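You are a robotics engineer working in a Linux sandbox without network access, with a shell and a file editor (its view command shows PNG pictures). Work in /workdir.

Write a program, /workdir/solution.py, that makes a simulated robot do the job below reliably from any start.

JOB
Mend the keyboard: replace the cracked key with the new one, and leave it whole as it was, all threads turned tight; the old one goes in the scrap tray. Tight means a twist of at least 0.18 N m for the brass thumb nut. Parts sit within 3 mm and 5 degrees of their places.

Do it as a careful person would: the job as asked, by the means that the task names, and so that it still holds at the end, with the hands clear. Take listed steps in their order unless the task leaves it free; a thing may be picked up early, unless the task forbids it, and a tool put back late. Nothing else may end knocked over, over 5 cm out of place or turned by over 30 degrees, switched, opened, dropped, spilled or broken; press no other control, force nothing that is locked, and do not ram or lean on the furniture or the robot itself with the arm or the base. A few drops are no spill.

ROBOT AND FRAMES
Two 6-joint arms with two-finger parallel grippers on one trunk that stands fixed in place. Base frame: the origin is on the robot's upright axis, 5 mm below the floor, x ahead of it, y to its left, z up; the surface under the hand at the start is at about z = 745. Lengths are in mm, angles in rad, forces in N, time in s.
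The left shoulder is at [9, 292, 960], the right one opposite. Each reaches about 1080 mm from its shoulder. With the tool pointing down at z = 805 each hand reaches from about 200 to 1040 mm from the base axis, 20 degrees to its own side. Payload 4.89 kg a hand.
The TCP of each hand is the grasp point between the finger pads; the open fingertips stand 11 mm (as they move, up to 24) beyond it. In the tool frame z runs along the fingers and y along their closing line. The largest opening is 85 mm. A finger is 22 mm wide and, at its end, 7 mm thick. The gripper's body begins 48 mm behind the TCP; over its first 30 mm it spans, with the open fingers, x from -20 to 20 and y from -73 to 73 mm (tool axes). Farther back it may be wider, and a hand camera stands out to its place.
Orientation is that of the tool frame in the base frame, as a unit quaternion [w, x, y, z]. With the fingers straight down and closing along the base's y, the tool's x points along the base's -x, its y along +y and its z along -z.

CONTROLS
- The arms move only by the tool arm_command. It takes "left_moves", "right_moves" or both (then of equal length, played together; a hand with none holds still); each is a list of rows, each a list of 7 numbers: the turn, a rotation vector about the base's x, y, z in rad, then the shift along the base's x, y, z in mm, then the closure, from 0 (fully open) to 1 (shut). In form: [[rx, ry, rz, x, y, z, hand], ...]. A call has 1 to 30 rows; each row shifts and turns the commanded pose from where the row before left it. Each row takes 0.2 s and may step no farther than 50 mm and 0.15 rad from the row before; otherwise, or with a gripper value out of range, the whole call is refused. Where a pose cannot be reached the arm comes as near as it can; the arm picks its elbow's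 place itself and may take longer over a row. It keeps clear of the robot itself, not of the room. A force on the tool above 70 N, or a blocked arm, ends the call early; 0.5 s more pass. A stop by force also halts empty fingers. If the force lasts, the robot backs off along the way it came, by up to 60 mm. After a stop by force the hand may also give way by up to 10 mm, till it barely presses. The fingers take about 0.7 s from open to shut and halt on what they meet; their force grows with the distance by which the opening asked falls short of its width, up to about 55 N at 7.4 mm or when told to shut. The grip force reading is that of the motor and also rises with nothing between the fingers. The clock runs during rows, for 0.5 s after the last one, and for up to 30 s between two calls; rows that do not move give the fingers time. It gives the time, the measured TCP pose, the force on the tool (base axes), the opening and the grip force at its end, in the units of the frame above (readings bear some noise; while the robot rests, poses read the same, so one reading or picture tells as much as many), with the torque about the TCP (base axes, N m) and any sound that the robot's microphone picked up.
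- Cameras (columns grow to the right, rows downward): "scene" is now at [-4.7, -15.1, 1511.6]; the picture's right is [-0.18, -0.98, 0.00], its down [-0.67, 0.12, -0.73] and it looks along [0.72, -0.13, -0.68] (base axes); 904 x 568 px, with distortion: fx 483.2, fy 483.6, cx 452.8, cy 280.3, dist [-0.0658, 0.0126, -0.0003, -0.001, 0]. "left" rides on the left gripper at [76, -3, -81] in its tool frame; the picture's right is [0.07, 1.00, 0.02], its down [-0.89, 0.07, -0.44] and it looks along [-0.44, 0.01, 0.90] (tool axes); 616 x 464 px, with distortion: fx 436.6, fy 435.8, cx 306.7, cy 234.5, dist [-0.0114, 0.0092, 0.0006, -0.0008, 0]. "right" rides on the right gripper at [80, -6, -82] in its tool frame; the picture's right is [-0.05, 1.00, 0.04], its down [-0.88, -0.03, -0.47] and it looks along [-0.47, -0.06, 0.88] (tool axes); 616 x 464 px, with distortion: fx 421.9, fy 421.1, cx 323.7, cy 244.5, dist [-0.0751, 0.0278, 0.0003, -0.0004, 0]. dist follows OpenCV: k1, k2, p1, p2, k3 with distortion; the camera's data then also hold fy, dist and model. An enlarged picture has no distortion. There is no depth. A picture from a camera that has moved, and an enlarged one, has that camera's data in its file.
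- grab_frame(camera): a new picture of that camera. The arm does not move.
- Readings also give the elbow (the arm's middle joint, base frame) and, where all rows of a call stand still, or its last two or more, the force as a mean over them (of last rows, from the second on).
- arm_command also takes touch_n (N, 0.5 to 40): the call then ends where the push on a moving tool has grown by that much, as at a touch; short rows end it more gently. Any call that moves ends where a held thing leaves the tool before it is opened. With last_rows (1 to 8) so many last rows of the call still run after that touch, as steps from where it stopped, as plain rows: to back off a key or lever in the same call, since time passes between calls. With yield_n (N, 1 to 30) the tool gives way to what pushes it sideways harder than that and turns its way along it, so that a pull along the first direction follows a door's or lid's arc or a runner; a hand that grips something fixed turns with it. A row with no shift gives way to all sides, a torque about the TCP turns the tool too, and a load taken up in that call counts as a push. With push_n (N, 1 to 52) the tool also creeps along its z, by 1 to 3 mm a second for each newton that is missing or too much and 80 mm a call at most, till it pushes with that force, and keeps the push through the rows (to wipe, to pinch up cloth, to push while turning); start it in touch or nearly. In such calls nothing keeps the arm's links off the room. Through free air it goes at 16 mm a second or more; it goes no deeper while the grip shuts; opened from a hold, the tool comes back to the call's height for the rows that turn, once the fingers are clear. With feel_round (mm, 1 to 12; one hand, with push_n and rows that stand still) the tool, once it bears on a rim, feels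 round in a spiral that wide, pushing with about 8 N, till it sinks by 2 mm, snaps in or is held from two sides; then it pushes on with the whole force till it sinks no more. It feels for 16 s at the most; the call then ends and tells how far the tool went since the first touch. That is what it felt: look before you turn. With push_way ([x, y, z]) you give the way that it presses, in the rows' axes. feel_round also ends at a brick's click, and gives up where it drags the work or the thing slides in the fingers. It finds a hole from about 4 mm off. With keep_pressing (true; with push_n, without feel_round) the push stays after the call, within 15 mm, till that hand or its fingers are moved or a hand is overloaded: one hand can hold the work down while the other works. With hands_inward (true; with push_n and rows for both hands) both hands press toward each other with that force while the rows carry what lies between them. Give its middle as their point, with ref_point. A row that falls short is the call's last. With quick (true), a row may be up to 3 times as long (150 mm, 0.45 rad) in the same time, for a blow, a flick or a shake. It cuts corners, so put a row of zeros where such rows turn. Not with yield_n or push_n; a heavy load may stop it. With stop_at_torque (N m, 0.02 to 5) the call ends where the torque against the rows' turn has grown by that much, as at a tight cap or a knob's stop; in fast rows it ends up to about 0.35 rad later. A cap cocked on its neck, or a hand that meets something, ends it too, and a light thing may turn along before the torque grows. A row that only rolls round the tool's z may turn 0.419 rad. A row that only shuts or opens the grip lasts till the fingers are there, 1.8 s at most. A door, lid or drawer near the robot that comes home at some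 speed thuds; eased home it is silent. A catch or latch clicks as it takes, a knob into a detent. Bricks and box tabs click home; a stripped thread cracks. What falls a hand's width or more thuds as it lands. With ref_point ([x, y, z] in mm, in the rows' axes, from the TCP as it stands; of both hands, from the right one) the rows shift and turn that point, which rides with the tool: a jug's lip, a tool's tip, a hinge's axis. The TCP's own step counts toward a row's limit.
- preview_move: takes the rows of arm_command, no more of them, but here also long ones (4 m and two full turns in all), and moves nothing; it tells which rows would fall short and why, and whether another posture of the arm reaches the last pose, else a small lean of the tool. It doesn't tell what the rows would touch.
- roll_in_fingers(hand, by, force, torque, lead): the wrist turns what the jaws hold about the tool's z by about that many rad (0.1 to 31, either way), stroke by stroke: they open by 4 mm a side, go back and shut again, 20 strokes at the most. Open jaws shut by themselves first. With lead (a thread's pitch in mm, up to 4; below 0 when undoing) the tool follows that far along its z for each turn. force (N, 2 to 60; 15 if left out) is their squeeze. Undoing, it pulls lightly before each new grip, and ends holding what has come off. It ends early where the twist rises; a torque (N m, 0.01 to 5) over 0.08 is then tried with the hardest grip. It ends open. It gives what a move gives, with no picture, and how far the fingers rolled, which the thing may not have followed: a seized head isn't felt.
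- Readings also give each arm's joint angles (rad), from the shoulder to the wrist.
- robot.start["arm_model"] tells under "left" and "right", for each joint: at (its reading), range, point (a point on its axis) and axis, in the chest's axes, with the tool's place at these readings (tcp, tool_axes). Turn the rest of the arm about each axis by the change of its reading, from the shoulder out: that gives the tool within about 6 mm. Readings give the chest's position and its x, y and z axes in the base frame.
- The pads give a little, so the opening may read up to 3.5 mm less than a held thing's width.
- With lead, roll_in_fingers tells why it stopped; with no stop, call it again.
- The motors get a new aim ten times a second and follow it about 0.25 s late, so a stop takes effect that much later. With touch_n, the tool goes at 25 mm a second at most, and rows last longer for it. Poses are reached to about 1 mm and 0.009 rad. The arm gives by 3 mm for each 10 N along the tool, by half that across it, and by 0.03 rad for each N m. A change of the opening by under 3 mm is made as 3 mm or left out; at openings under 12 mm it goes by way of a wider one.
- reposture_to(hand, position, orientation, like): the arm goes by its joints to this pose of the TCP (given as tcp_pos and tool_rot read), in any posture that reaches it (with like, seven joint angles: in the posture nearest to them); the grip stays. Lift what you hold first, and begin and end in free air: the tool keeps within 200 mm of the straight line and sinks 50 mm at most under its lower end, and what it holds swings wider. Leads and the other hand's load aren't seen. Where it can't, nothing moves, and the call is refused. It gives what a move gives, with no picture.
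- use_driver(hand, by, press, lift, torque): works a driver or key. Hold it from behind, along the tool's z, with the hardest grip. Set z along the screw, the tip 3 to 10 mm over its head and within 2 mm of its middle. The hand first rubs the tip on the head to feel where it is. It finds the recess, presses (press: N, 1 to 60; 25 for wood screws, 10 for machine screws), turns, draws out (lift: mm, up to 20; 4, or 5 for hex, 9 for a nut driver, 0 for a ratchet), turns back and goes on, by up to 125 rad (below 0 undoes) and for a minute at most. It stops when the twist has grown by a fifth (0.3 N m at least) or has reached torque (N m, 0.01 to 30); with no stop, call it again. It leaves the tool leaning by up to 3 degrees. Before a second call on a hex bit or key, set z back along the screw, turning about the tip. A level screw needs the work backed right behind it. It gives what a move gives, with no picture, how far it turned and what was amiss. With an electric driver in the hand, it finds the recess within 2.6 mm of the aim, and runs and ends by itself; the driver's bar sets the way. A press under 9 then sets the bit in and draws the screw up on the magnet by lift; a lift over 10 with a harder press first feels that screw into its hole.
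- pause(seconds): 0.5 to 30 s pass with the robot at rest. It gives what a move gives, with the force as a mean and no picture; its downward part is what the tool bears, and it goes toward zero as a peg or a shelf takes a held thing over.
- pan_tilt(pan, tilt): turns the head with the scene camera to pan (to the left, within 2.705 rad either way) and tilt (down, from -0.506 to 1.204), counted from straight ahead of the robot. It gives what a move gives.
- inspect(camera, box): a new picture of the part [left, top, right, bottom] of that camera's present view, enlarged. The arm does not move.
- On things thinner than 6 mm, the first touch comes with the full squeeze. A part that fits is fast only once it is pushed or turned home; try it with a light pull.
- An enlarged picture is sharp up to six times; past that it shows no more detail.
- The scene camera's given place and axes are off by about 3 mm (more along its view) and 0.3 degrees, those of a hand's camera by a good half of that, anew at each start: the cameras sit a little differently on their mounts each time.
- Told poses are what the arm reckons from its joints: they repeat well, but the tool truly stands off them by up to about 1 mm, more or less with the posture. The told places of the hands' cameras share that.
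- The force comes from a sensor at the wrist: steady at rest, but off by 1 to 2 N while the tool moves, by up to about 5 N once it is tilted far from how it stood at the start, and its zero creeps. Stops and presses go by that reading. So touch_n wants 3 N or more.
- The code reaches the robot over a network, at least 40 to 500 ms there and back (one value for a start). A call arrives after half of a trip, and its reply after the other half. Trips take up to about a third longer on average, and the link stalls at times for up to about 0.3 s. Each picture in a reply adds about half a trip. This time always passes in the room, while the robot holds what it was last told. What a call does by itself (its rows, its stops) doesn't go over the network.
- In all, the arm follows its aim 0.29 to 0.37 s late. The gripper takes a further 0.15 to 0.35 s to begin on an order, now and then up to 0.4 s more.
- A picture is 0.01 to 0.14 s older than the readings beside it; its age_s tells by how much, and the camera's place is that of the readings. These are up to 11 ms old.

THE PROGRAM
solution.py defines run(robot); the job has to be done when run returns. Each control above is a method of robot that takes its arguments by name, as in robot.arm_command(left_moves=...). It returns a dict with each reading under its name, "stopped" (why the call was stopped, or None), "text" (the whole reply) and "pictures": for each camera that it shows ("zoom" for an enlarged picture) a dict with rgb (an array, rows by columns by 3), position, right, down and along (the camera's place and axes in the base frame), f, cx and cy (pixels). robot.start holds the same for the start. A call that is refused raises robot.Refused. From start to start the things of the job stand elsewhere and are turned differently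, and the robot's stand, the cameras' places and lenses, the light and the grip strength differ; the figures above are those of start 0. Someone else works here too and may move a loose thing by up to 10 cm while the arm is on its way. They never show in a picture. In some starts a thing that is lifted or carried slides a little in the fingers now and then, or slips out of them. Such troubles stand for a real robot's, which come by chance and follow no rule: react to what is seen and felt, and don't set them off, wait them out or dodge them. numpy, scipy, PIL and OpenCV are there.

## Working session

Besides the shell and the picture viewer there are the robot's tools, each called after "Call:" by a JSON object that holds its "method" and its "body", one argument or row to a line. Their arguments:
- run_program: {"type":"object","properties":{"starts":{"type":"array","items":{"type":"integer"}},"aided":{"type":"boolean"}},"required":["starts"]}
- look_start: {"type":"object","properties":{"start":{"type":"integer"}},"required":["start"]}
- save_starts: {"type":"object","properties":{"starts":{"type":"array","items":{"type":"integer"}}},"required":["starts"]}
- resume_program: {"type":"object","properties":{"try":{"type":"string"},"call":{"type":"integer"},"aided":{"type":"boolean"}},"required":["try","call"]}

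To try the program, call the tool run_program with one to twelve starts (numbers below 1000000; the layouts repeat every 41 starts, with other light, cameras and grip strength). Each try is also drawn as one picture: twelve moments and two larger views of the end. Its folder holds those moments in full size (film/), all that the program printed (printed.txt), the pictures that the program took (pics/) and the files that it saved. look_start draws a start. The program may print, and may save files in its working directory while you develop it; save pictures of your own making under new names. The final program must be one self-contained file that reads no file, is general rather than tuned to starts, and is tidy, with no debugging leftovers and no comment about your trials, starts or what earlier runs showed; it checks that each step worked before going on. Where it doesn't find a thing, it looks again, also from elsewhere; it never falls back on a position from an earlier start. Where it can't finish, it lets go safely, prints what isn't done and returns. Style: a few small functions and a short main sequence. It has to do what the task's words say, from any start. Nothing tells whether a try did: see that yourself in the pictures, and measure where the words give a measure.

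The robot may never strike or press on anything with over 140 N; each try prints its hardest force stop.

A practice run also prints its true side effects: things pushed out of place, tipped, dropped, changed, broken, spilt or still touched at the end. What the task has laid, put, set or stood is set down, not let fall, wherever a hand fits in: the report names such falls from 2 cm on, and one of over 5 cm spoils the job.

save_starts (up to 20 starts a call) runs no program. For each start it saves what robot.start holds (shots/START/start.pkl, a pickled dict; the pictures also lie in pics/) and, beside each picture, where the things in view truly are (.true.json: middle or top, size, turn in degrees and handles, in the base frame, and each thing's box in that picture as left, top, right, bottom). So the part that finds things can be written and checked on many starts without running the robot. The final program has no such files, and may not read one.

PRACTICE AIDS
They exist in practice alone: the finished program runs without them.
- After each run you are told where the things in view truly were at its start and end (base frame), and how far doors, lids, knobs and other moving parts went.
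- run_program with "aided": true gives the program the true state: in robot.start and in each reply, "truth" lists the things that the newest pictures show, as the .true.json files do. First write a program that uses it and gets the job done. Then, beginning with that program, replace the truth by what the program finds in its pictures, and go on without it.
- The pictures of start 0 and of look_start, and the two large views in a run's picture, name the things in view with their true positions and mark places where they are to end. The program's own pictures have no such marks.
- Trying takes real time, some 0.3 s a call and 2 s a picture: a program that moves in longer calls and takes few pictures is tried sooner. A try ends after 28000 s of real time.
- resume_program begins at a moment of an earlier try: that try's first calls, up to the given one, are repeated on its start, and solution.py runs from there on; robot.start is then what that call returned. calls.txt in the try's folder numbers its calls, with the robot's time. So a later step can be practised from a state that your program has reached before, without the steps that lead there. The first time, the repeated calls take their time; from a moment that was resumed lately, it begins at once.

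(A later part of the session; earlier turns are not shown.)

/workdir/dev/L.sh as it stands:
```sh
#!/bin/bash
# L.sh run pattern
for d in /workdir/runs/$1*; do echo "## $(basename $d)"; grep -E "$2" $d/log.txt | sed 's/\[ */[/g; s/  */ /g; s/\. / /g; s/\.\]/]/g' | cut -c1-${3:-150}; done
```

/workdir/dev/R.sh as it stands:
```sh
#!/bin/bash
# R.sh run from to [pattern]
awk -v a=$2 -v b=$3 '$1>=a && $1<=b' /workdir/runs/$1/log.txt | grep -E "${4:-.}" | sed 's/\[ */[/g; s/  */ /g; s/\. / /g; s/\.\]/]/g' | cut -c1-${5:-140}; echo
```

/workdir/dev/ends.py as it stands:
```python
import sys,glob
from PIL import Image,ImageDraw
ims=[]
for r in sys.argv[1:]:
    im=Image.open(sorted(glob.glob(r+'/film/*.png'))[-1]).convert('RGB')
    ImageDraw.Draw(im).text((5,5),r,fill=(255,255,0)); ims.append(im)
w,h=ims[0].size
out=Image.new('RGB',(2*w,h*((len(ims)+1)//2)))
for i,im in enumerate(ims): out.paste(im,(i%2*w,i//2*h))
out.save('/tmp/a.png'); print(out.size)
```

View /tmp/a.png

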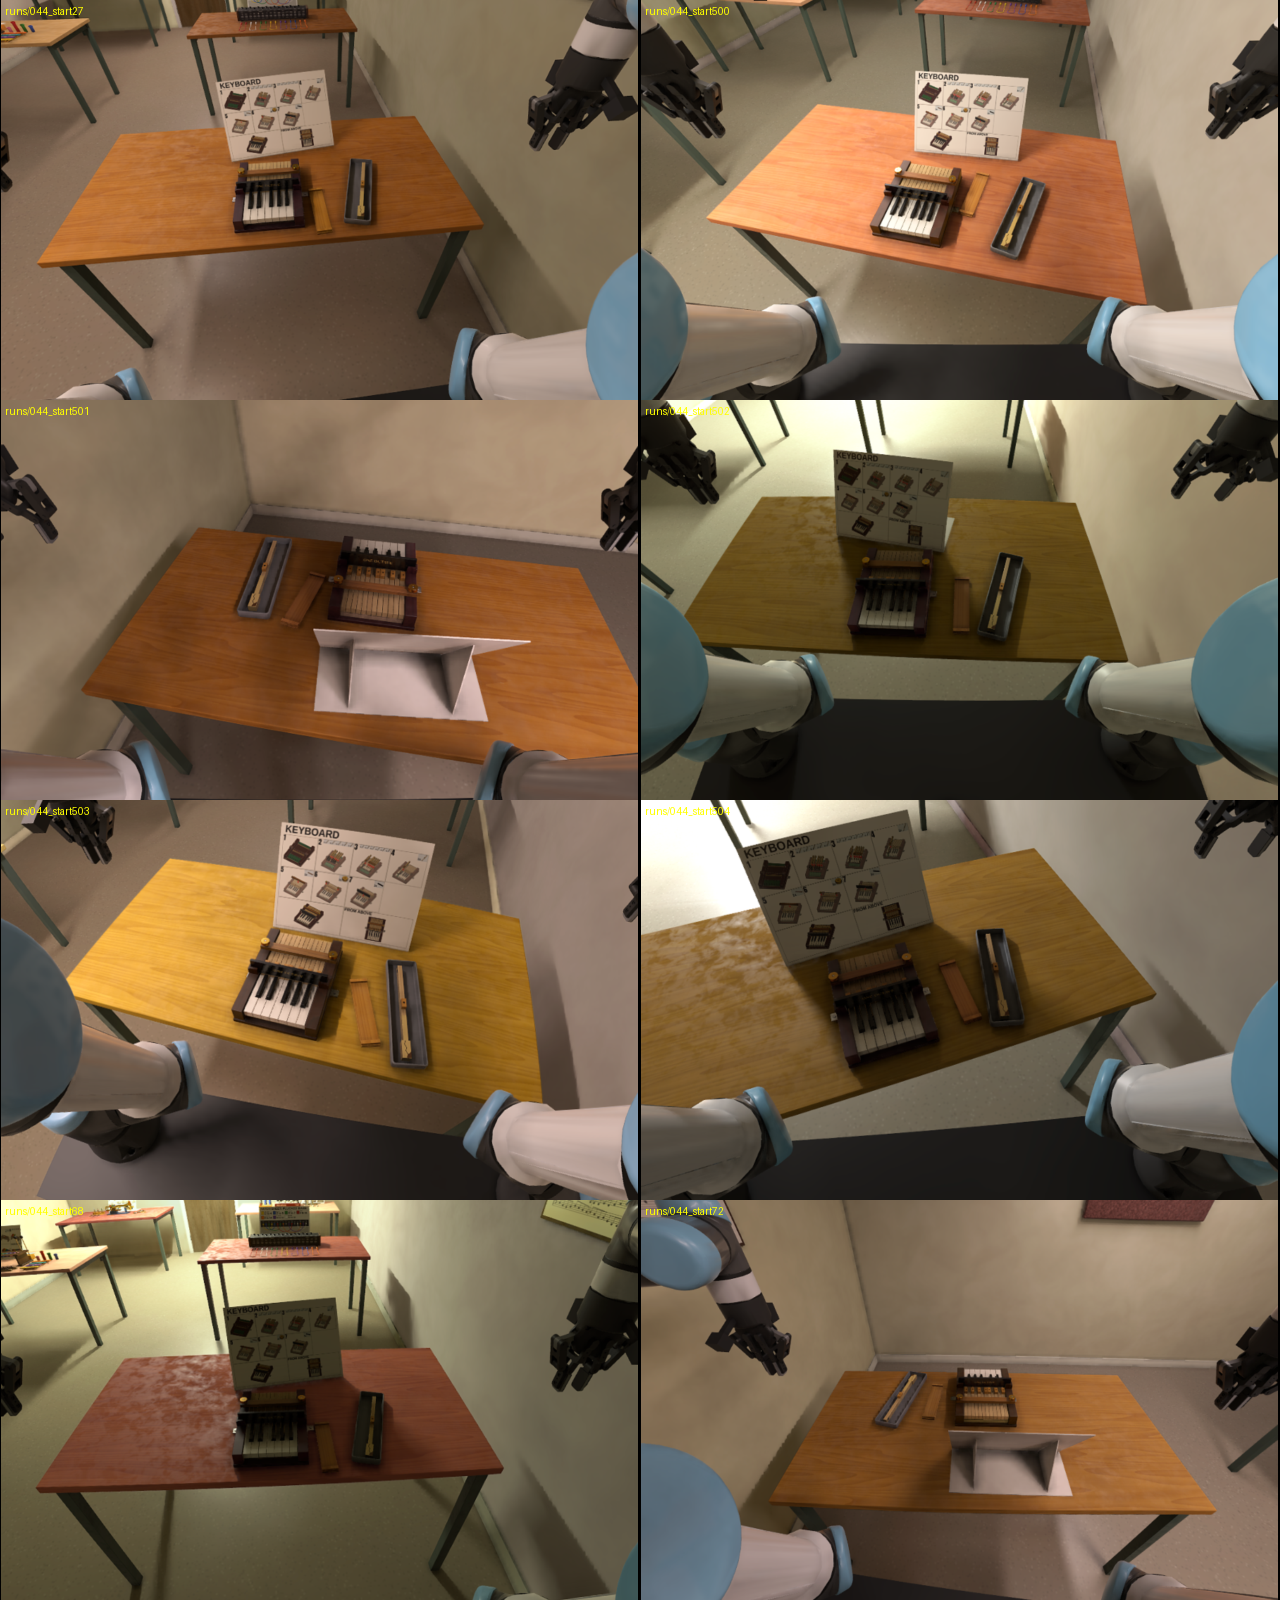

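Call:
{"method": "run_program", "body": {
  "starts": [504,505,506,507,508,509,510,511,512,513],
  "aided": true
}}

```text
start 504: the program ran to its end; ended at 1386 s after 287 calls; force stops 0; side effects: none; picture: runs/045_start504/film.png
truly, at the start (base frame, mm): c piano key middle [488.0, 198.0, 776.0], turned -76.0 degrees; c sharp piano key middle [514.0, 196.0, 776.0], turned -76.0 degrees; new key middle [532.0, -88.0, 759.0], turned 97.0 degrees; d sharp piano key middle [521.0, 170.0, 776.0], turned -76.0 degrees; e piano key middle [499.0, 156.0, 776.0], turned -76.0 degrees; f piano key middle [505.0, 134.0, 776.0], turned -76.0 degrees; f sharp piano key middle [530.0, 133.0, 776.0], turned -76.0 degrees; g piano key middle [510.0, 113.0, 776.0], turned -76.0 degrees; g sharp piano key middle [537.0, 108.0, 776.0], turned -76.0 degrees; a piano key middle [516.0, 91.0, 776.0], turned -76.0 degrees; a sharp piano key middle [543.0, 84.0, 776.0], turned -76.0 degrees; b piano key middle [521.0, 70.0, 776.0], turned -76.0 degrees; key stop rail middle [574.0, 152.0, 790.0], turned -76.0 degrees; name board middle [488.0, 130.0, 805.0], turned -76.0 degrees; brass thumb nut middle [550.0, 243.0, 802.0], turned -76.0 degrees; brass thumb nut middle [597.0, 61.0, 802.0], turned -76.0 degrees
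truly, at the end (base frame, mm): c piano key middle [488.0, 199.0, 776.0], turned -75.0 degrees; c sharp piano key middle [514.0, 196.0, 776.0], turned -75.0 degrees; new key middle [494.0, 177.0, 776.0], turned -76.0 degrees; d sharp piano key middle [521.0, 170.0, 776.0], turned -77.0 degrees; e piano key middle [499.0, 155.0, 776.0], turned -76.0 degrees; f piano key middle [505.0, 134.0, 776.0], turned -76.0 degrees; f sharp piano key middle [530.0, 133.0, 776.0], turned -76.0 degrees; g piano key middle [510.0, 113.0, 776.0], turned -76.0 degrees; g sharp piano key middle [537.0, 108.0, 776.0], turned -76.0 degrees; a piano key middle [516.0, 91.0, 776.0], turned -76.0 degrees; a sharp piano key middle [543.0, 84.0, 776.0], turned -76.0 degrees; b piano key middle [521.0, 70.0, 776.0], turned -76.0 degrees; key stop rail middle [573.0, 151.0, 790.0], turned -76.0 degrees; name board middle [488.0, 130.0, 805.0], turned -76.0 degrees; brass thumb nut middle [550.0, 243.0, 802.0], turned 154.0 degrees; brass thumb nut middle [597.0, 61.0, 802.0], turned -38.0 degrees
The keyboard is mended.

start 505: the program ran to its end; ended at 1204 s after 261 calls; force stops 0; side effects: none; picture: runs/045_start505/film.png
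truly, at the start (base frame, mm): c piano key middle [610.0, 247.0, 780.0], turned -79.0 degrees; c sharp piano key middle [637.0, 242.0, 780.0], turned -79.0 degrees; new key middle [645.0, -17.0, 762.0], turned 107.0 degrees; d sharp piano key middle [642.0, 215.0, 780.0], turned -79.0 degrees; e piano key middle [619.0, 201.0, 780.0], turned -79.0 degrees; f piano key middle [624.0, 178.0, 780.0], turned -79.0 degrees; f sharp piano key middle [650.0, 175.0, 780.0], turned -79.0 degrees; g piano key middle [628.0, 155.0, 780.0], turned -79.0 degrees; g sharp piano key middle [655.0, 149.0, 780.0], turned -79.0 degrees; a piano key middle [633.0, 132.0, 780.0], turned -79.0 degrees; a sharp piano key middle [660.0, 123.0, 780.0], turned -79.0 degrees; b piano key middle [637.0, 110.0, 780.0], turned -79.0 degrees; key stop rail middle [697.0, 193.0, 794.0], turned -79.0 degrees; name board middle [606.0, 175.0, 811.0], turned -79.0 degrees; brass thumb nut middle [678.0, 290.0, 807.0], turned -79.0 degrees; brass thumb nut middle [716.0, 95.0, 807.0], turned -79.0 degrees
truly, at the end (base frame, mm): c piano key middle [610.0, 247.0, 780.0], turned -79.0 degrees; c sharp piano key middle [638.0, 242.0, 780.0], turned -79.0 degrees; new key middle [615.0, 223.0, 780.0], turned -79.0 degrees; d sharp piano key middle [643.0, 215.0, 780.0], turned -79.0 degrees; e piano key middle [619.0, 201.0, 780.0], turned -79.0 degrees; f piano key middle [624.0, 178.0, 780.0], turned -79.0 degrees; f sharp piano key middle [650.0, 175.0, 780.0], turned -79.0 degrees; g piano key middle [628.0, 155.0, 780.0], turned -79.0 degrees; g sharp piano key middle [655.0, 149.0, 780.0], turned -79.0 degrees; a piano key middle [633.0, 132.0, 780.0], turned -79.0 degrees; a sharp piano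 key middle [660.0, 123.0, 780.0], turned -79.0 degrees; b piano key middle [637.0, 110.0, 780.0], turned -79.0 degrees; key stop rail middle [697.0, 192.0, 794.0], turned -79.0 degrees; name board middle [606.0, 174.0, 811.0], turned -79.0 degrees; brass thumb nut middle [678.0, 290.0, 807.0], turned 148.0 degrees; brass thumb nut middle [716.0, 95.0, 807.0], turned -45.0 degrees
The keyboard is mended.

start 506: the program ran to its end; ended at 1240 s after 285 calls; force stops 0; side effects: none; picture: runs/045_start506/film.png
truly, at the start (base frame, mm): c piano key middle [588.0, 249.0, 776.0], turned -102.0 degrees; c sharp piano key middle [611.0, 235.0, 777.0], turned -102.0 degrees; new key middle [513.0, -16.0, 759.0], turned 90.0 degrees; d sharp piano key middle [605.0, 207.0, 777.0], turned -102.0 degrees; e piano key middle [578.0, 204.0, 776.0], turned -102.0 degrees; f piano key middle [574.0, 181.0, 776.0], turned -102.0 degrees; f sharp piano key middle [597.0, 167.0, 777.0], turned -102.0 degrees; g piano key middle [569.0, 158.0, 776.0], turned -102.0 degrees; g sharp piano key middle [591.0, 141.0, 777.0], turned -102.0 degrees; a piano key middle [564.0, 135.0, 776.0], turned -102.0 degrees; a sharp piano key middle [586.0, 115.0, 777.0], turned -102.0 degrees; b piano key middle [559.0, 112.0, 776.0], turned -102.0 degrees; key stop rail middle [647.0, 165.0, 791.0], turned -102.0 degrees; name board middle [556.0, 184.0, 808.0], turned -102.0 degrees; brass thumb nut middle [667.0, 262.0, 804.0], turned -102.0 degrees; brass thumb nut middle [627.0, 68.0, 804.0], turned -102.0 degrees
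truly, at the end (base frame, mm): c piano key middle [588.0, 249.0, 776.0], turned -102.0 degrees; c sharp piano key middle [611.0, 235.0, 777.0], turned -102.0 degrees; new key middle [583.0, 226.0, 776.0], turned -102.0 degrees; d sharp piano key middle [605.0, 207.0, 777.0], turned -102.0 degrees; e piano key middle [578.0, 204.0, 776.0], turned -102.0 degrees; f piano key middle [574.0, 181.0, 776.0], turned -102.0 degrees; f sharp piano key middle [597.0, 167.0, 777.0], turned -102.0 degrees; g piano key middle [569.0, 158.0, 776.0], turned -102.0 degrees; g sharp piano key middle [591.0, 141.0, 777.0], turned -102.0 degrees; a piano key middle [564.0, 135.0, 776.0], turned -102.0 degrees; a sharp piano key middle [586.0, 115.0, 777.0], turned -102.0 degrees; b piano key middle [559.0, 112.0, 776.0], turned -102.0 degrees; key stop rail middle [646.0, 165.0, 791.0], turned -102.0 degrees; name board middle [555.0, 184.0, 808.0], turned -102.0 degrees; brass thumb nut middle [667.0, 262.0, 804.0], turned 122.0 degrees; brass thumb nut middle [627.0, 68.0, 804.0], turned 108.0 degrees
The keyboard is mended.

start 507: the program ran to its end; ended at 1534 s after 257 calls; force stops 0; side effects: none; picture: runs/045_start507/film.png
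truly, at the start (base frame, mm): c piano key middle [808.0, -57.0, 782.0], turned 99.0 degrees; c sharp piano key middle [780.0, -51.0, 783.0], turned 99.0 degrees; new key middle [723.0, 195.0, 763.0], turned -79.0 degrees; d sharp piano key middle [775.0, -21.0, 783.0], turned 99.0 degrees; e piano key middle [801.0, -7.0, 782.0], turned 99.0 degrees; f piano key middle [797.0, 17.0, 782.0], turned 99.0 degrees; f sharp piano key middle [769.0, 22.0, 783.0], turned 99.0 degrees; g piano key middle [793.0, 42.0, 782.0], turned 99.0 degrees; g sharp piano key middle [765.0, 50.0, 783.0], turned 99.0 degrees; a piano key middle [790.0, 67.0, 782.0], turned 99.0 degrees; a sharp piano key middle [760.0, 78.0, 783.0], turned 99.0 degrees; b piano key middle [786.0, 91.0, 782.0], turned 99.0 degrees; key stop rail middle [718.0, 5.0, 798.0], turned 99.0 degrees; name board middle [816.0, 20.0, 815.0], turned 99.0 degrees; brass thumb nut middle [733.0, -100.0, 812.0], turned 99.0 degrees; brass thumb nut middle [702.0, 110.0, 812.0], turned 99.0 degrees
truly, at the end (base frame, mm): c piano key middle [808.0, -57.0, 782.0], turned 99.0 degrees; c sharp piano key middle [780.0, -51.0, 783.0], turned 99.0 degrees; new key middle [804.0, -32.0, 782.0], turned 99.0 degrees; d sharp piano key middle [775.0, -21.0, 783.0], turned 99.0 degrees; e piano key middle [801.0, -7.0, 782.0], turned 99.0 degrees; f piano key middle [797.0, 17.0, 782.0], turned 99.0 degrees; f sharp piano key middle [769.0, 22.0, 783.0], turned 99.0 degrees; g piano key middle [793.0, 42.0, 782.0], turned 99.0 degrees; g sharp piano key middle [765.0, 50.0, 783.0], turned 99.0 degrees; a piano key middle [790.0, 67.0, 782.0], turned 99.0 degrees; a sharp piano key middle [760.0, 78.0, 783.0], turned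 99.0 degrees; b piano key middle [786.0, 91.0, 782.0], turned 99.0 degrees; key stop rail middle [719.0, 5.0, 798.0], turned 99.0 degrees; name board middle [817.0, 21.0, 816.0], turned 99.0 degrees; brass thumb nut middle [733.0, -100.0, 812.0], turned -33.0 degrees; brass thumb nut middle [702.0, 110.0, 812.0], turned -44.0 degrees
The keyboard is mended.

start 508: the program ran to its end; ended at 1446 s after 292 calls; force stops 0; side effects: none; picture: runs/045_start508/film.png
truly, at the start (base frame, mm): c piano key middle [858.0, -226.0, 785.0], turned 81.0 degrees; c sharp piano key middle [832.0, -212.0, 785.0], turned 81.0 degrees; new key middle [894.0, 2.0, 755.0], turned -101.0 degrees; d sharp piano key middle [837.0, -183.0, 785.0], turned 81.0 degrees; e piano key middle [865.0, -177.0, 785.0], turned 81.0 degrees; f piano key middle [869.0, -152.0, 785.0], turned 81.0 degrees; f sharp piano key middle [843.0, -139.0, 785.0], turned 81.0 degrees; g piano key middle [872.0, -128.0, 785.0], turned 81.0 degrees; g sharp piano key middle [847.0, -111.0, 785.0], turned 81.0 degrees; a piano key middle [876.0, -103.0, 785.0], turned 81.0 degrees; a sharp piano key middle [852.0, -83.0, 785.0], turned 81.0 degrees; b piano key middle [880.0, -78.0, 785.0], turned 81.0 degrees; key stop rail middle [789.0, -140.0, 801.0], turned 81.0 degrees; name board middle [888.0, -155.0, 818.0], turned 81.0 degrees; brass thumb nut middle [774.0, -245.0, 814.0], turned 81.0 degrees; brass thumb nut middle [805.0, -36.0, 814.0], turned 81.0 degrees
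truly, at the end (base frame, mm): c piano key middle [858.0, -226.0, 785.0], turned 81.0 degrees; c sharp piano key middle [832.0, -212.0, 785.0], turned 81.0 degrees; new key middle [861.0, -202.0, 785.0], turned 81.0 degrees; d sharp piano key middle [837.0, -183.0, 785.0], turned 81.0 degrees; e piano key middle [865.0, -177.0, 785.0], turned 81.0 degrees; f piano key middle [869.0, -152.0, 785.0], turned 81.0 degrees; f sharp piano key middle [843.0, -139.0, 785.0], turned 81.0 degrees; g piano key middle [872.0, -128.0, 785.0], turned 81.0 degrees; g sharp piano key middle [847.0, -111.0, 785.0], turned 81.0 degrees; a piano key middle [876.0, -103.0, 785.0], turned 81.0 degrees; a sharp piano key middle [852.0, -83.0, 785.0], turned 81.0 degrees; b piano key middle [880.0, -78.0, 785.0], turned 81.0 degrees; key stop rail middle [790.0, -141.0, 801.0], turned 81.0 degrees; name board middle [888.0, -155.0, 818.0], turned 81.0 degrees; brass thumb nut middle [774.0, -245.0, 814.0], turned -51.0 degrees; brass thumb nut middle [805.0, -36.0, 814.0], turned -65.0 degrees
The keyboard is mended.

start 509: the program ran to its end; ended at 1429 s after 263 calls; force stops 0; side effects: none; picture: runs/045_start509/film.png
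truly, at the start (base frame, mm): c piano key middle [852.0, -351.0, 781.0], turned 98.0 degrees; c sharp piano key middle [826.0, -345.0, 782.0], turned 98.0 degrees; new key middle [828.0, -94.0, 765.0], turned -106.0 degrees; d sharp piano key middle [823.0, -319.0, 782.0], turned 98.0 degrees; e piano key middle [846.0, -307.0, 781.0], turned 98.0 degrees; f piano key middle [843.0, -285.0, 781.0], turned 98.0 degrees; f sharp piano key middle [818.0, -280.0, 782.0], turned 98.0 degrees; g piano key middle [840.0, -263.0, 781.0], turned 98.0 degrees; g sharp piano key middle [814.0, -255.0, 782.0], turned 98.0 degrees; a piano key middle [837.0, -241.0, 781.0], turned 98.0 degrees; a sharp piano key middle [811.0, -230.0, 782.0], turned 98.0 degrees; b piano key middle [834.0, -219.0, 781.0], turned 98.0 degrees; key stop rail middle [772.0, -294.0, 796.0], turned 98.0 degrees; name board middle [860.0, -282.0, 811.0], turned 98.0 degrees; brass thumb nut middle [785.0, -387.0, 808.0], turned 98.0 degrees; brass thumb nut middle [760.0, -201.0, 808.0], turned 98.0 degrees
truly, at the end (base frame, mm): c piano key middle [852.0, -351.0, 781.0], turned 98.0 degrees; c sharp piano key middle [826.0, -345.0, 782.0], turned 98.0 degrees; new key middle [848.0, -328.0, 781.0], turned 97.0 degrees; d sharp piano key middle [823.0, -319.0, 782.0], turned 98.0 degrees; e piano key middle [846.0, -307.0, 781.0], turned 98.0 degrees; f piano key middle [843.0, -285.0, 781.0], turned 98.0 degrees; f sharp piano key middle [818.0, -280.0, 782.0], turned 98.0 degrees; g piano key middle [840.0, -263.0, 781.0], turned 98.0 degrees; g sharp piano key middle [814.0, -255.0, 782.0], turned 98.0 degrees; a piano key middle [837.0, -241.0, 781.0], turned 98.0 degrees; a sharp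 piano key middle [811.0, -230.0, 782.0], turned 98.0 degrees; b piano key middle [834.0, -219.0, 781.0], turned 98.0 degrees; key stop rail middle [773.0, -294.0, 796.0], turned 97.0 degrees; name board middle [860.0, -283.0, 811.0], turned 98.0 degrees; brass thumb nut middle [785.0, -387.0, 808.0], turned 48.0 degrees; brass thumb nut middle [760.0, -201.0, 808.0], turned 36.0 degrees
The keyboard is mended.

start 510: the program ran to its end; ended at 1235 s after 272 calls; force stops 0; side effects: none; picture: runs/045_start510/film.png
truly, at the start (base frame, mm): c piano key middle [839.0, -266.0, 782.0], turned 76.0 degrees; c sharp piano key middle [816.0, -250.0, 782.0], turned 76.0 degrees; new key middle [868.0, -22.0, 764.0], turned 67.0 degrees; d sharp piano key middle [823.0, -223.0, 782.0], turned 76.0 degrees; e piano key middle [850.0, -220.0, 782.0], turned 76.0 degrees; f piano key middle [856.0, -197.0, 782.0], turned 76.0 degrees; f sharp piano key middle [833.0, -182.0, 782.0], turned 76.0 degrees; g piano key middle [862.0, -174.0, 782.0], turned 76.0 degrees; g sharp piano key middle [840.0, -156.0, 782.0], turned 76.0 degrees; a piano key middle [868.0, -151.0, 782.0], turned 76.0 degrees; a sharp piano key middle [846.0, -130.0, 782.0], turned 76.0 degrees; b piano key middle [874.0, -128.0, 782.0], turned 76.0 degrees; key stop rail middle [782.0, -178.0, 797.0], turned 76.0 degrees; name board middle [874.0, -202.0, 814.0], turned 76.0 degrees; brass thumb nut middle [757.0, -276.0, 810.0], turned 76.0 degrees; brass thumb nut middle [807.0, -80.0, 810.0], turned 76.0 degrees
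truly, at the end (base frame, mm): c piano key middle [839.0, -266.0, 782.0], turned 75.0 degrees; c sharp piano key middle [816.0, -250.0, 782.0], turned 76.0 degrees; new key middle [844.0, -243.0, 782.0], turned 76.0 degrees; d sharp piano key middle [823.0, -223.0, 782.0], turned 76.0 degrees; e piano key middle [850.0, -220.0, 782.0], turned 76.0 degrees; f piano key middle [856.0, -197.0, 782.0], turned 76.0 degrees; f sharp piano key middle [833.0, -182.0, 782.0], turned 76.0 degrees; g piano key middle [862.0, -174.0, 782.0], turned 76.0 degrees; g sharp piano key middle [840.0, -156.0, 782.0], turned 76.0 degrees; a piano key middle [868.0, -151.0, 782.0], turned 76.0 degrees; a sharp piano key middle [846.0, -130.0, 782.0], turned 76.0 degrees; b piano key middle [874.0, -128.0, 782.0], turned 76.0 degrees; key stop rail middle [783.0, -178.0, 797.0], turned 76.0 degrees; name board middle [874.0, -202.0, 814.0], turned 76.0 degrees; brass thumb nut middle [757.0, -276.0, 810.0], turned 10.0 degrees; brass thumb nut middle [807.0, -80.0, 810.0], turned -4.0 degrees
The keyboard is mended.

start 511: the simulator could not run this start; take another

start 512: the program ran to its end; ended at 1225 s after 261 calls; force stops 0; side effects: none; picture: runs/045_start512/film.png
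truly, at the start (base frame, mm): c piano key middle [461.0, 264.0, 789.0], turned -78.0 degrees; c sharp piano key middle [490.0, 260.0, 789.0], turned -78.0 degrees; new key middle [504.0, 23.0, 766.0], turned 95.0 degrees; d sharp piano key middle [496.0, 231.0, 789.0], turned -78.0 degrees; e piano key middle [471.0, 216.0, 789.0], turned -78.0 degrees; f piano key middle [477.0, 191.0, 789.0], turned -78.0 degrees; f sharp piano key middle [505.0, 188.0, 789.0], turned -78.0 degrees; g piano key middle [482.0, 167.0, 789.0], turned -78.0 degrees; g sharp piano key middle [511.0, 161.0, 789.0], turned -78.0 degrees; a piano key middle [487.0, 143.0, 789.0], turned -78.0 degrees; a sharp piano key middle [517.0, 133.0, 789.0], turned -78.0 degrees; b piano key middle [492.0, 119.0, 789.0], turned -78.0 degrees; key stop rail middle [554.0, 208.0, 804.0], turned -78.0 degrees; name board middle [458.0, 187.0, 822.0], turned -78.0 degrees; brass thumb nut middle [532.0, 311.0, 818.0], turned -78.0 degrees; brass thumb nut middle [576.0, 105.0, 818.0], turned -78.0 degrees
truly, at the end (base frame, mm): c piano key middle [461.0, 264.0, 789.0], turned -78.0 degrees; c sharp piano key middle [490.0, 260.0, 789.0], turned -78.0 degrees; new key middle [466.0, 240.0, 789.0], turned -78.0 degrees; d sharp piano key middle [496.0, 231.0, 789.0], turned -78.0 degrees; e piano key middle [471.0, 216.0, 789.0], turned -78.0 degrees; f piano key middle [477.0, 191.0, 789.0], turned -78.0 degrees; f sharp piano key middle [505.0, 188.0, 789.0], turned -78.0 degrees; g piano key middle [482.0, 167.0, 789.0], turned -78.0 degrees; g sharp piano key middle [511.0, 161.0, 789.0], turned -78.0 degrees; a piano key middle [487.0, 143.0, 789.0], turned -78.0 degrees; a sharp piano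 key middle [517.0, 133.0, 789.0], turned -78.0 degrees; b piano key middle [492.0, 119.0, 789.0], turned -78.0 degrees; key stop rail middle [554.0, 207.0, 804.0], turned -78.0 degrees; name board middle [457.0, 187.0, 822.0], turned -78.0 degrees; brass thumb nut middle [532.0, 311.0, 818.0], turned 117.0 degrees; brass thumb nut middle [576.0, 105.0, 818.0], turned -70.0 degrees
The keyboard is mended.

start 513: the program ran to its end; ended at 1899 s after 447 calls; force stops 0; side effects: none; picture: runs/045_start513/film.png
truly, at the start (base frame, mm): c piano key middle [595.0, 252.0, 792.0], turned -96.0 degrees; c sharp piano key middle [619.0, 240.0, 793.0], turned -96.0 degrees; new key middle [552.0, 0.0, 775.0], turned 106.0 degrees; d sharp piano key middle [616.0, 213.0, 793.0], turned -96.0 degrees; e piano key middle [590.0, 207.0, 792.0], turned -96.0 degrees; f piano key middle [587.0, 184.0, 792.0], turned -96.0 degrees; f sharp piano key middle [611.0, 173.0, 793.0], turned -96.0 degrees; g piano key middle [585.0, 162.0, 792.0], turned -96.0 degrees; g sharp piano key middle [608.0, 147.0, 793.0], turned -96.0 degrees; a piano key middle [582.0, 139.0, 792.0], turned -96.0 degrees; a sharp piano key middle [605.0, 122.0, 793.0], turned -96.0 degrees; b piano key middle [580.0, 116.0, 792.0], turned -96.0 degrees; key stop rail middle [660.0, 176.0, 807.0], turned -96.0 degrees; name board middle [570.0, 186.0, 823.0], turned -96.0 degrees; brass thumb nut middle [671.0, 272.0, 819.0], turned -96.0 degrees; brass thumb nut middle [649.0, 80.0, 819.0], turned -96.0 degrees
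truly, at the end (base frame, mm): c piano key middle [595.0, 252.0, 792.0], turned -96.0 degrees; c sharp piano key middle [619.0, 240.0, 793.0], turned -96.0 degrees; new key middle [592.0, 229.0, 792.0], turned -96.0 degrees; d sharp piano key middle [616.0, 213.0, 793.0], turned -96.0 degrees; e piano key middle [590.0, 206.0, 792.0], turned -96.0 degrees; f piano key middle [587.0, 184.0, 792.0], turned -96.0 degrees; f sharp piano key middle [611.0, 173.0, 793.0], turned -96.0 degrees; g piano key middle [585.0, 162.0, 792.0], turned -96.0 degrees; g sharp piano key middle [608.0, 147.0, 793.0], turned -96.0 degrees; a piano key middle [582.0, 139.0, 792.0], turned -96.0 degrees; a sharp piano key middle [605.0, 122.0, 793.0], turned -96.0 degrees; b piano key middle [580.0, 116.0, 792.0], turned -97.0 degrees; key stop rail middle [659.0, 176.0, 807.0], turned -96.0 degrees; name board middle [569.0, 186.0, 823.0], turned -96.0 degrees; brass thumb nut middle [671.0, 272.0, 819.0], turned -155.0 degrees; brass thumb nut middle [649.0, 80.0, 819.0], turned -168.0 degrees
The keyboard is mended.
```

```bash
cd /workdir && ls -d runs/045* && ls runs/045_start511 2>/dev/null; dev/L.sh 045 "tighten|TROUBLE|STOP|SOUND|END" 170
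```

```text
runs/045_start504
runs/045_start505
runs/045_start506
runs/045_start507
runs/045_start508
runs/045_start509
runs/045_start510
runs/045_start512
runs/045_start513
## 045_start504
 235 1122 tighten 0.000 [0 9 3 11 30 35] 22.800 [-2.9 -0.1 3.8]
 253 1157 STOP stopped in row 7 (left hand): it sank and bears again, or is held from two sides; the commanded pose is now the measured one
 263 1338 tighten 0.000 [0 31] 23.100 [-2.3 1 2.4]
 287 1386 END cpu 58.044
## 045_start505
 207 961 tighten 0.010 [0 12 14 18 -1 11 29 33] 24.000 [3.6 -3.5 1 ]
 233 1148 tighten -0.020 [0 35] 24.400 [6.7 -5.4 -0.6]
 261 1204 END cpu 61.314
## 045_start506
 91 554 STOP stopped in row 6 (left hand): the held thing left the tool; the commanded pose is now the measured one
 91 554 !! TROUBLE the stop rail slipped out of the fingers
 231 999 tighten 0.000 [0 19 25 10 14 19 12 -2 16 17 15 28 38] 24.000 [0.7 -3.6 -1.4]
 259 1189 tighten 0.010 [0 20 45] 24.300 [-1 0.5 0.1]
 285 1240 END cpu 69.697
## 045_start507
 211 1263 tighten 0.030 [0 1 13 11 -1 2 5 24 30] 25.600 [-0.7 0.9 0.5]
 236 1488 tighten 0.040 [0 34] 26.400 [-1.2 1.1 -0.2]
 257 1534 END cpu 60.893
## 045_start508
 244 1175 tighten 0.000 [0 -6 9 12 29 29 9 52] 25.600 [-0.2 2.3 -0.7]
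 271 1401 tighten -0.020 [0 55] 25.900 [0.9 2 0.2]
 292 1446 END cpu 63.456
## 045_start509
 212 1143 tighten -0.010 [0 17 19 24 21 30 36] 23.200 [-2.5 0 1.4]
 241 1378 tighten -0.020 [0 26 18 22 45] 23.200 [-2.2 0.7 -0.7]
 263 1429 END cpu 57.155
## 045_start510
 223 994 tighten 0.000 [0 -8 -8 44] 24.300 [-3.2 -2.7 1.7]
 242 1034 STOP stopped in row 7 (right hand): it sank and bears again, or is held from two sides; the commanded pose is now the measured one
 251 1190 tighten -0.010 [0 55] 25.300 [-0.3 5.1 -0.2]
 272 1235 END cpu 61.209
## 045_start512
 214 1003 tighten 0.020 [0 16 -9 -14 -4 7 -2 26 13 20 38] 25.200 [-0.6 -0.1 1.8]
 238 1180 tighten -0.010 [0 23 35] 25.800 [0.9 -0.6 0.8]
 261 1226 END cpu 57.822
## 045_start513
 95 659 STOP stopped in row 6 (left hand): the held thing left the tool; the commanded pose is now the measured one
 95 659 !! TROUBLE the stop rail slipped out of the fingers
 190 915 !! TROUBLE the fingers missed the cracked key
 209 963 STOP stopped in row 9 (right hand): the held thing left the tool; the commanded pose is now the measured one
 209 963 !! TROUBLE the cracked key slipped out of the fingers
 369 1538 tighten -0.010 [0 31] 23.700 [3.8 -1 1.1]
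 379 1558 !! TROUBLE the fingers missed the thumb nut
 421 1838 tighten 0.000 [0 8 10 -7 2 6 16 30 26 33] 23.200 [0.3 1.5 2.6]
 447 1898 END cpu 116.198
```

```bash
cd /workdir && dev/R.sh 045_start504 148 185 "confirm|lower|aligned|mounted" 160; python3 dev/ends.py $(ls -d runs/045_start* | grep -v 511)
```

```text
 150 772 confirm 2 new key 0.510 moved [-0.6 15.6 2.5 -3.2 -0.2 2.9] ERR [-4.1 0 2.4] tilt 1
 151 774 aligned [-2.7 1.1 4.6 -0.5 0.2 59.4] 
 152 776 lower 32.400 [0.5 0.1 0 ] 11.900
 155 786 lower 31.800 [0.9 0.1 0.9] 11.900
 158 794 lower 30.300 [-0.1 -0.3 -0.3] 11.900
 161 804 lower 28.800 [0.3 -0.2 1.9] 11.900
 164 806 confirm 2 new key 0.500 moved [-0.9 23 2 -0.3 0.2 0.5] ERR [-4.3 -0 3.6] tilt 1
 166 810 aligned [4.5 -5.3 -4.3 0.3 -0.4 59.2] 
 167 812 lower 34.600 [-0.5 -0.1 -0.4] 11.900
 170 821 lower 32.300 [0.1 0.3 3.5] 11.900
 173 831 lower 30.200 [-0.2 -0.6 1.5] 11.900
 176 841 lower 29.800 [0.3 -0.6 2.1] 11.900
 179 842 confirm 2 new key 0.510 moved [-0.7 18.5 -0.8 0.9 -0.3 -0.7] ERR [-4 -0.6 1.8] tilt 2
 181 846 aligned [-1.2 -1.7 1.2 -0.1 0.1 59.9] 
 182 849 lower 30.500 [0.3 -0.2 -0.9] 11.900
 185 859 lower 8.700 [0.6 0.1 -0.2] 11.900

(1280, 2000)
```

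```bash
cd /workdir; ls -lt /tmp/*.py | head; for r in 041 042 043; do echo "## $r"; head -c 2500 runs/${r}_*/printed.txt; done; sed -n '228,248p;264,274p' runs/045_start508/calls.txt | cut -c1-170
```

```text
-rw-r--r-- 1 agent agent   479 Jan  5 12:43 /tmp/q.py
-rw-r--r-- 1 agent agent   933 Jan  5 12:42 /tmp/q3.py
-rw-r--r-- 1 agent agent   428 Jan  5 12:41 /tmp/q2.py
-rw-r--r-- 1 agent agent  3094 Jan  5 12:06 /tmp/e.py
-rw-r--r-- 1 agent agent  1231 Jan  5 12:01 /tmp/t.py
-rw-r--r-- 1 agent agent   900 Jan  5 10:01 /tmp/r.py
-rw-r--r-- 1 agent agent 57305 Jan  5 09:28 /tmp/solution_final1.py
-rw-r--r-- 1 agent agent  1909 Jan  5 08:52 /tmp/t8.py
-rw-r--r-- 1 agent agent  1845 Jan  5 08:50 /tmp/t7.py
-rw-r--r-- 1 agent agent  1155 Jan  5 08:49 /tmp/t6.py
## 041
right 0 twist -0.06 yaw 106.0 [-2.5 -0.4  2.6]
right 1 twist -0.13 yaw 106.0 [-2.6 -1.5  1.8]
right 2 twist -0.06 yaw 106.0 [-2.8 -2.1  2. ]
right 3 twist -0.21 yaw 106.0 [-2.6 -1.2  2.3]
right 4 twist -0.21 yaw 105.0 [-3.1 -1.1  1.8]
right 5 twist -0.13 yaw 105.0 [-2.8 -2.3  1.7]
right 6 twist -0.20 yaw 105.0 [-1.8 -1.6  2.1]
right 7 twist -0.21 yaw 105.0 [-4.7 -1.   3. ]
right 8 twist -0.18 yaw 105.0 [-3.9 -2.1  2.3]
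right 9 twist -0.24 yaw 104.0 [-4.6 -1.   2.2]
right 10 twist -0.34 yaw 104.0 [-4.3 -1.   2.7]
right 11 twist -0.11 yaw 104.0 [-2.4 -1.9  1.8]
right 12 twist -0.30 yaw 104.0 [-5.1 -1.4  2.5]
right 13 twist -0.21 yaw 103.0 [-4.7 -1.4  2.8]
left 0 twist -0.00 yaw -79.0 [ 0.7  0.8 -0.6]
left 1 twist -0.07 yaw -79.0 [-0.4  1.1  0.3]
left 2 twist -0.06 yaw -79.0 [-0.1 -0.1 -0.3]
left 3 twist -0.00 yaw -79.0 [ 0.6 -1.  -0.4]
left 4 twist -0.13 yaw -80.0 [ 0.7  1.3 -0.3]
left 5 twist -0.15 yaw -80.0 [0.1 1.8 0.2]
left 6 twist -0.00 yaw -80.0 [ 0.6 -0.8 -0.5]
left 7 twist -0.02 yaw -81.0 [ 0.3 -1.1 -0.4]
left 8 twist -0.13 yaw -81.0 [-0.1  0.   0.1]
left 9 twist -0.01 yaw -81.0 [ 0.  -1.1 -0.4]
left 10 twist -0.03 yaw -82.0 [ 0.7 -0.2 -0.3]
left 11 twist -0.15 yaw -82.0 [-0.1  1.2  0.2]
left 12 twist -0.11 yaw -82.0 [-0.7  0.5  0.5]
left 13 twist -0.01 yaw -82.0 [ 1.  -0.5 -0.5]
## 042
{'name': 'brass thumb nut', 'centre': [906.0, -14.0, 803.0], 'size': [23.0, 23.0, 14.0], 'yaw': 106.0, 'tilt': 0, 'foot_top_z': [796.0, 810.0]}
left 0.1 pre -0.03 post -0.14 hand -0.3 yaw -79.0 stopped in row 3 ( {}
left 0.14 pre -0.02 post -0.11 hand -1.5 yaw -80.0 stopped in row 4 ( {}
left 0.18 pre -0.05 post -0.17 hand -1.3 yaw -81.0 stopped in row 4 ( {}
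left 0.22 pre -0.07 post 0.02 hand -2.6 yaw -83.0 stopped in row 6 ( {}
left 0.26 pre -0.04 post -0.08 hand -6.0 yaw -85.0 stopped in row 11  {}
left 0.3 pre -0.08 post -0.04 hand -8.7 yaw -87.0 stopped in row 16  {}
left 0.35 pre 0.02 post -0.24 hand -12.3 yaw -90.0 stopped in row 21  {}
left 0.4 pre -0.13 post -0.21 hand -15.5 yaw -92.0 stopped in row 26  {}
left 0.5 pre 0.00 post 0.41 hand -19.5 yaw -96.0 None {}
left 0.6 pre -0.01 post 0.32 hand -19.9 yaw -97.0 None {}
left 0.7 pre 0.03 post 0.26 hand -20.2 yaw -99.0 None {}
left 0.8 pre 0.04 post 0.21 hand -20.4 yaw -100.0 None {}
left 1.0 pre 0.08 post 0.16 hand -20.1 yaw -101.0 None {}
left 1.2 pre -0.02 post 0.13 hand -20.7 yaw -102.0 None {}
left 1.5 pre 0.03 post 0.05 hand -20.8 yaw -104.0 None {}
right 0.1 pre -0.01 post -0.09 hand -0.6 yaw 106.0 stopped in row 3 ( {}
right 0.14 pre -0.03 post -0.22 hand -0.4 yaw 106.0 stopped in row 3 ( {}
right 0.18 pre -0.05 post -0.21 hand -0.7 yaw 107.0 stopped in row 4 ( {}
right 0.22 pre 0.04 post -0.02 hand -8.5 yaw 107.0 stopped in row 14  {}
right 0.26 pre -0.03 post -0.14 hand -9.7 yaw 106.0 stopped in row 16  {}
right 0.3 pre -0.03 post 0.00 hand -11.0 yaw 106.0 stopped in row 18  {}
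right 0.35 pre -0.07 post 0.03 hand -13.7 yaw 105.0 stopped in row 22  {}
right 0.4 pre 0.04 post -0.07 hand -14.7 yaw 103.0 stopped in row 25  {}
right 0.5 pre 0.03 post 0.49 hand -19.9 yaw 100.0 None {}
right 0.6 pre 0.02 post 0.40 hand -20.0 yaw 99.0 None {}
right 0.7 pre 0.09 post 0.34 hand -20.1 yaw 97.0 None {}
right 0.8 pre 0.13 post 0.32 hand -19.9 yaw 96.0 None {}
right 1.0 pre -0.02 post 0.20 hand -20.5 yaw 95.0 None {}
right 1.2 pre 0.11 post 0.18 hand -20.1 yaw 94.0 None {}
right 1.5 pre -0.02 post 0.16 hand -20.7 yaw 93.0 None {}
## 043
open hand -0.0 nut 0.0 w 32.0 M 0.00
shut hand 0.0 nut 0.0 w 23.9 M 0.01
  turn hand -3.2 nut -3.0 w 23.9 M 0.18
  turn hand -6.5 nut -6.0 w 23.9 M 0.17
  turn hand -9.9 nut -9.0 w 23.9 M 0.27
  turn hand -13.4 nut -11.0 w 23.9 M 0.23
  turn hand -17.0 nut -12.0 w 23.9 M 0.29
  turn hand -20.5 nut -12.0 w 23.9 M 0.20
  turn hand -23.9 nut -12.0 w 23.9 M 0.17

opened hand -24.2 nut -12.0 w 31.5 M 0.00
open hand -0.0 nut -12.0 w 31.5 M 0.00
shut hand -0.1 nut -12.0 w 23.7 M 0.04
  turn hand -2.9 nut -13.0 w 23.7 M 0.28
  turn hand -6.2 nut -15.0 w 23.7 M 0.31
  turn hand -9.6 nut -17.0 w 23.7 M 0.32
  turn hand -13.1 nut -20.0 w 23.7 M 0.34
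  turn hand -16.4 nut -21.0 w 23.9 M 0.34
  turn hand -20.0 nut -22.0 w 23.9 M 0.31
  turn hand -23.5 nut -22.0 w 23.9 M 0.25
time: 2124.6
left_tcp_pos: [907.8, 180.4, 821.9]
left_tool_rot: [0.0, 0.204, 0.979, 0.001]
left_ft_force: [-0.4, -0.1, -0.4]
left_moment: [-0.23, 0.03, 0.24]
left_gripper_width: 23.9
left_gripper_force: 47.8
left_joint angles: [0.124, 1.138, 0.0, 0.625, 1.763, 1.573, -0.286]
left_elbow: [442.0, 365.9, 1138.1]
right_tcp_pos: [430.5, -470.7, 1199.6]
right_tool_rot: [-0.001, -0.002, 1.0, 0.0]
right_ft_force: [0.3, -1.9, 1.4]
right_moment: [0.27, 0.06, 0.0]
right_gripper_width: 31.5
right_gripper_force: 0.1
right_joint angles: [-0.501, -0.321, 0.0, 1.689, 1.367, 1.573, -0.506]
right_elbow: [-53.9, -349.1, 1363.0]
left joints allow a turn about the tool's z of: [2.618, -3.316]
chest position: [0.0, 0.1, 960.0]
chest axes: [[1.0, 0.0, 0.0], [0.0, 1.0, 0.0], [0.0, 0.0, 1.0]]
head pan, tilt: [-0.119, 0.756]
opened hand -24.2 nut -22.0 w 32.0 M 0.00
open hand 0.1 nut -22.0 w 32.0 M 0.00
shut hand 0.1 nut -22.0 w 23.9 M -0.07
  undo hand 3.1 nut -22.0 w 23.9 M -0.29
  undo hand 6.4 nut -21.0 w 23.9 M -0.22
  undo hand 10.0 nut -20.0 w 23.9 M -0.21
  undo hand 13.6 nut -20.0 w 23.9 M -0.08
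  undo hand 17.2 nut -20.0 w 23.7 M -0.09
  undo hand 20.3 nut -20.0 w 23.7 M -0.19
  undo hand 23.5 nut -19.0 w 23.7 M -0.33
  undo hand 27.0 nut -16.0 w 23.7 M -0.34
  undo hand 30.7 nut -13.0 w 23.7 M -0.25
  undo hand 33.8 nut -10.0 w 23.7 M -0.19
  undo hand 37.6 nut -6.0 w 23.7 M -0.19
  undo hand 41.1 nut -3.0 w 23.7 M -0.12
228 980.1 s arm_command
229 981.6 s arm_command
230 983.0 s arm_command
231 984.3 s arm_command
232 1053.0 s roll_in_fingers
233 1117.4 s roll_in_fingers
234 1158.4 s roll_in_fingers
235 1160.1 s arm_command
236 1163.9 s arm_command
237 1165.8 s arm_command
238 1167.2 s arm_command
239 1168.5 s arm_command
240 1169.8 s arm_command
241 1171.2 s arm_command
242 1172.5 s arm_command
243 1173.9 s arm_command
244 1175.2 s arm_command
245 1177.0 s arm_command
246 1178.9 s arm_command
247 1179.0 s inspect
248 1179.2 s inspect
264 1213.6 s arm_command
265 1281.6 s roll_in_fingers
266 1347.2 s roll_in_fingers
267 1394.4 s roll_in_fingers
268 1396.2 s arm_command
269 1397.5 s arm_command
270 1399.5 s arm_command
271 1400.8 s arm_command
272 1402.6 s arm_command
273 1404.5 s arm_command
274 1404.6 s inspect
```

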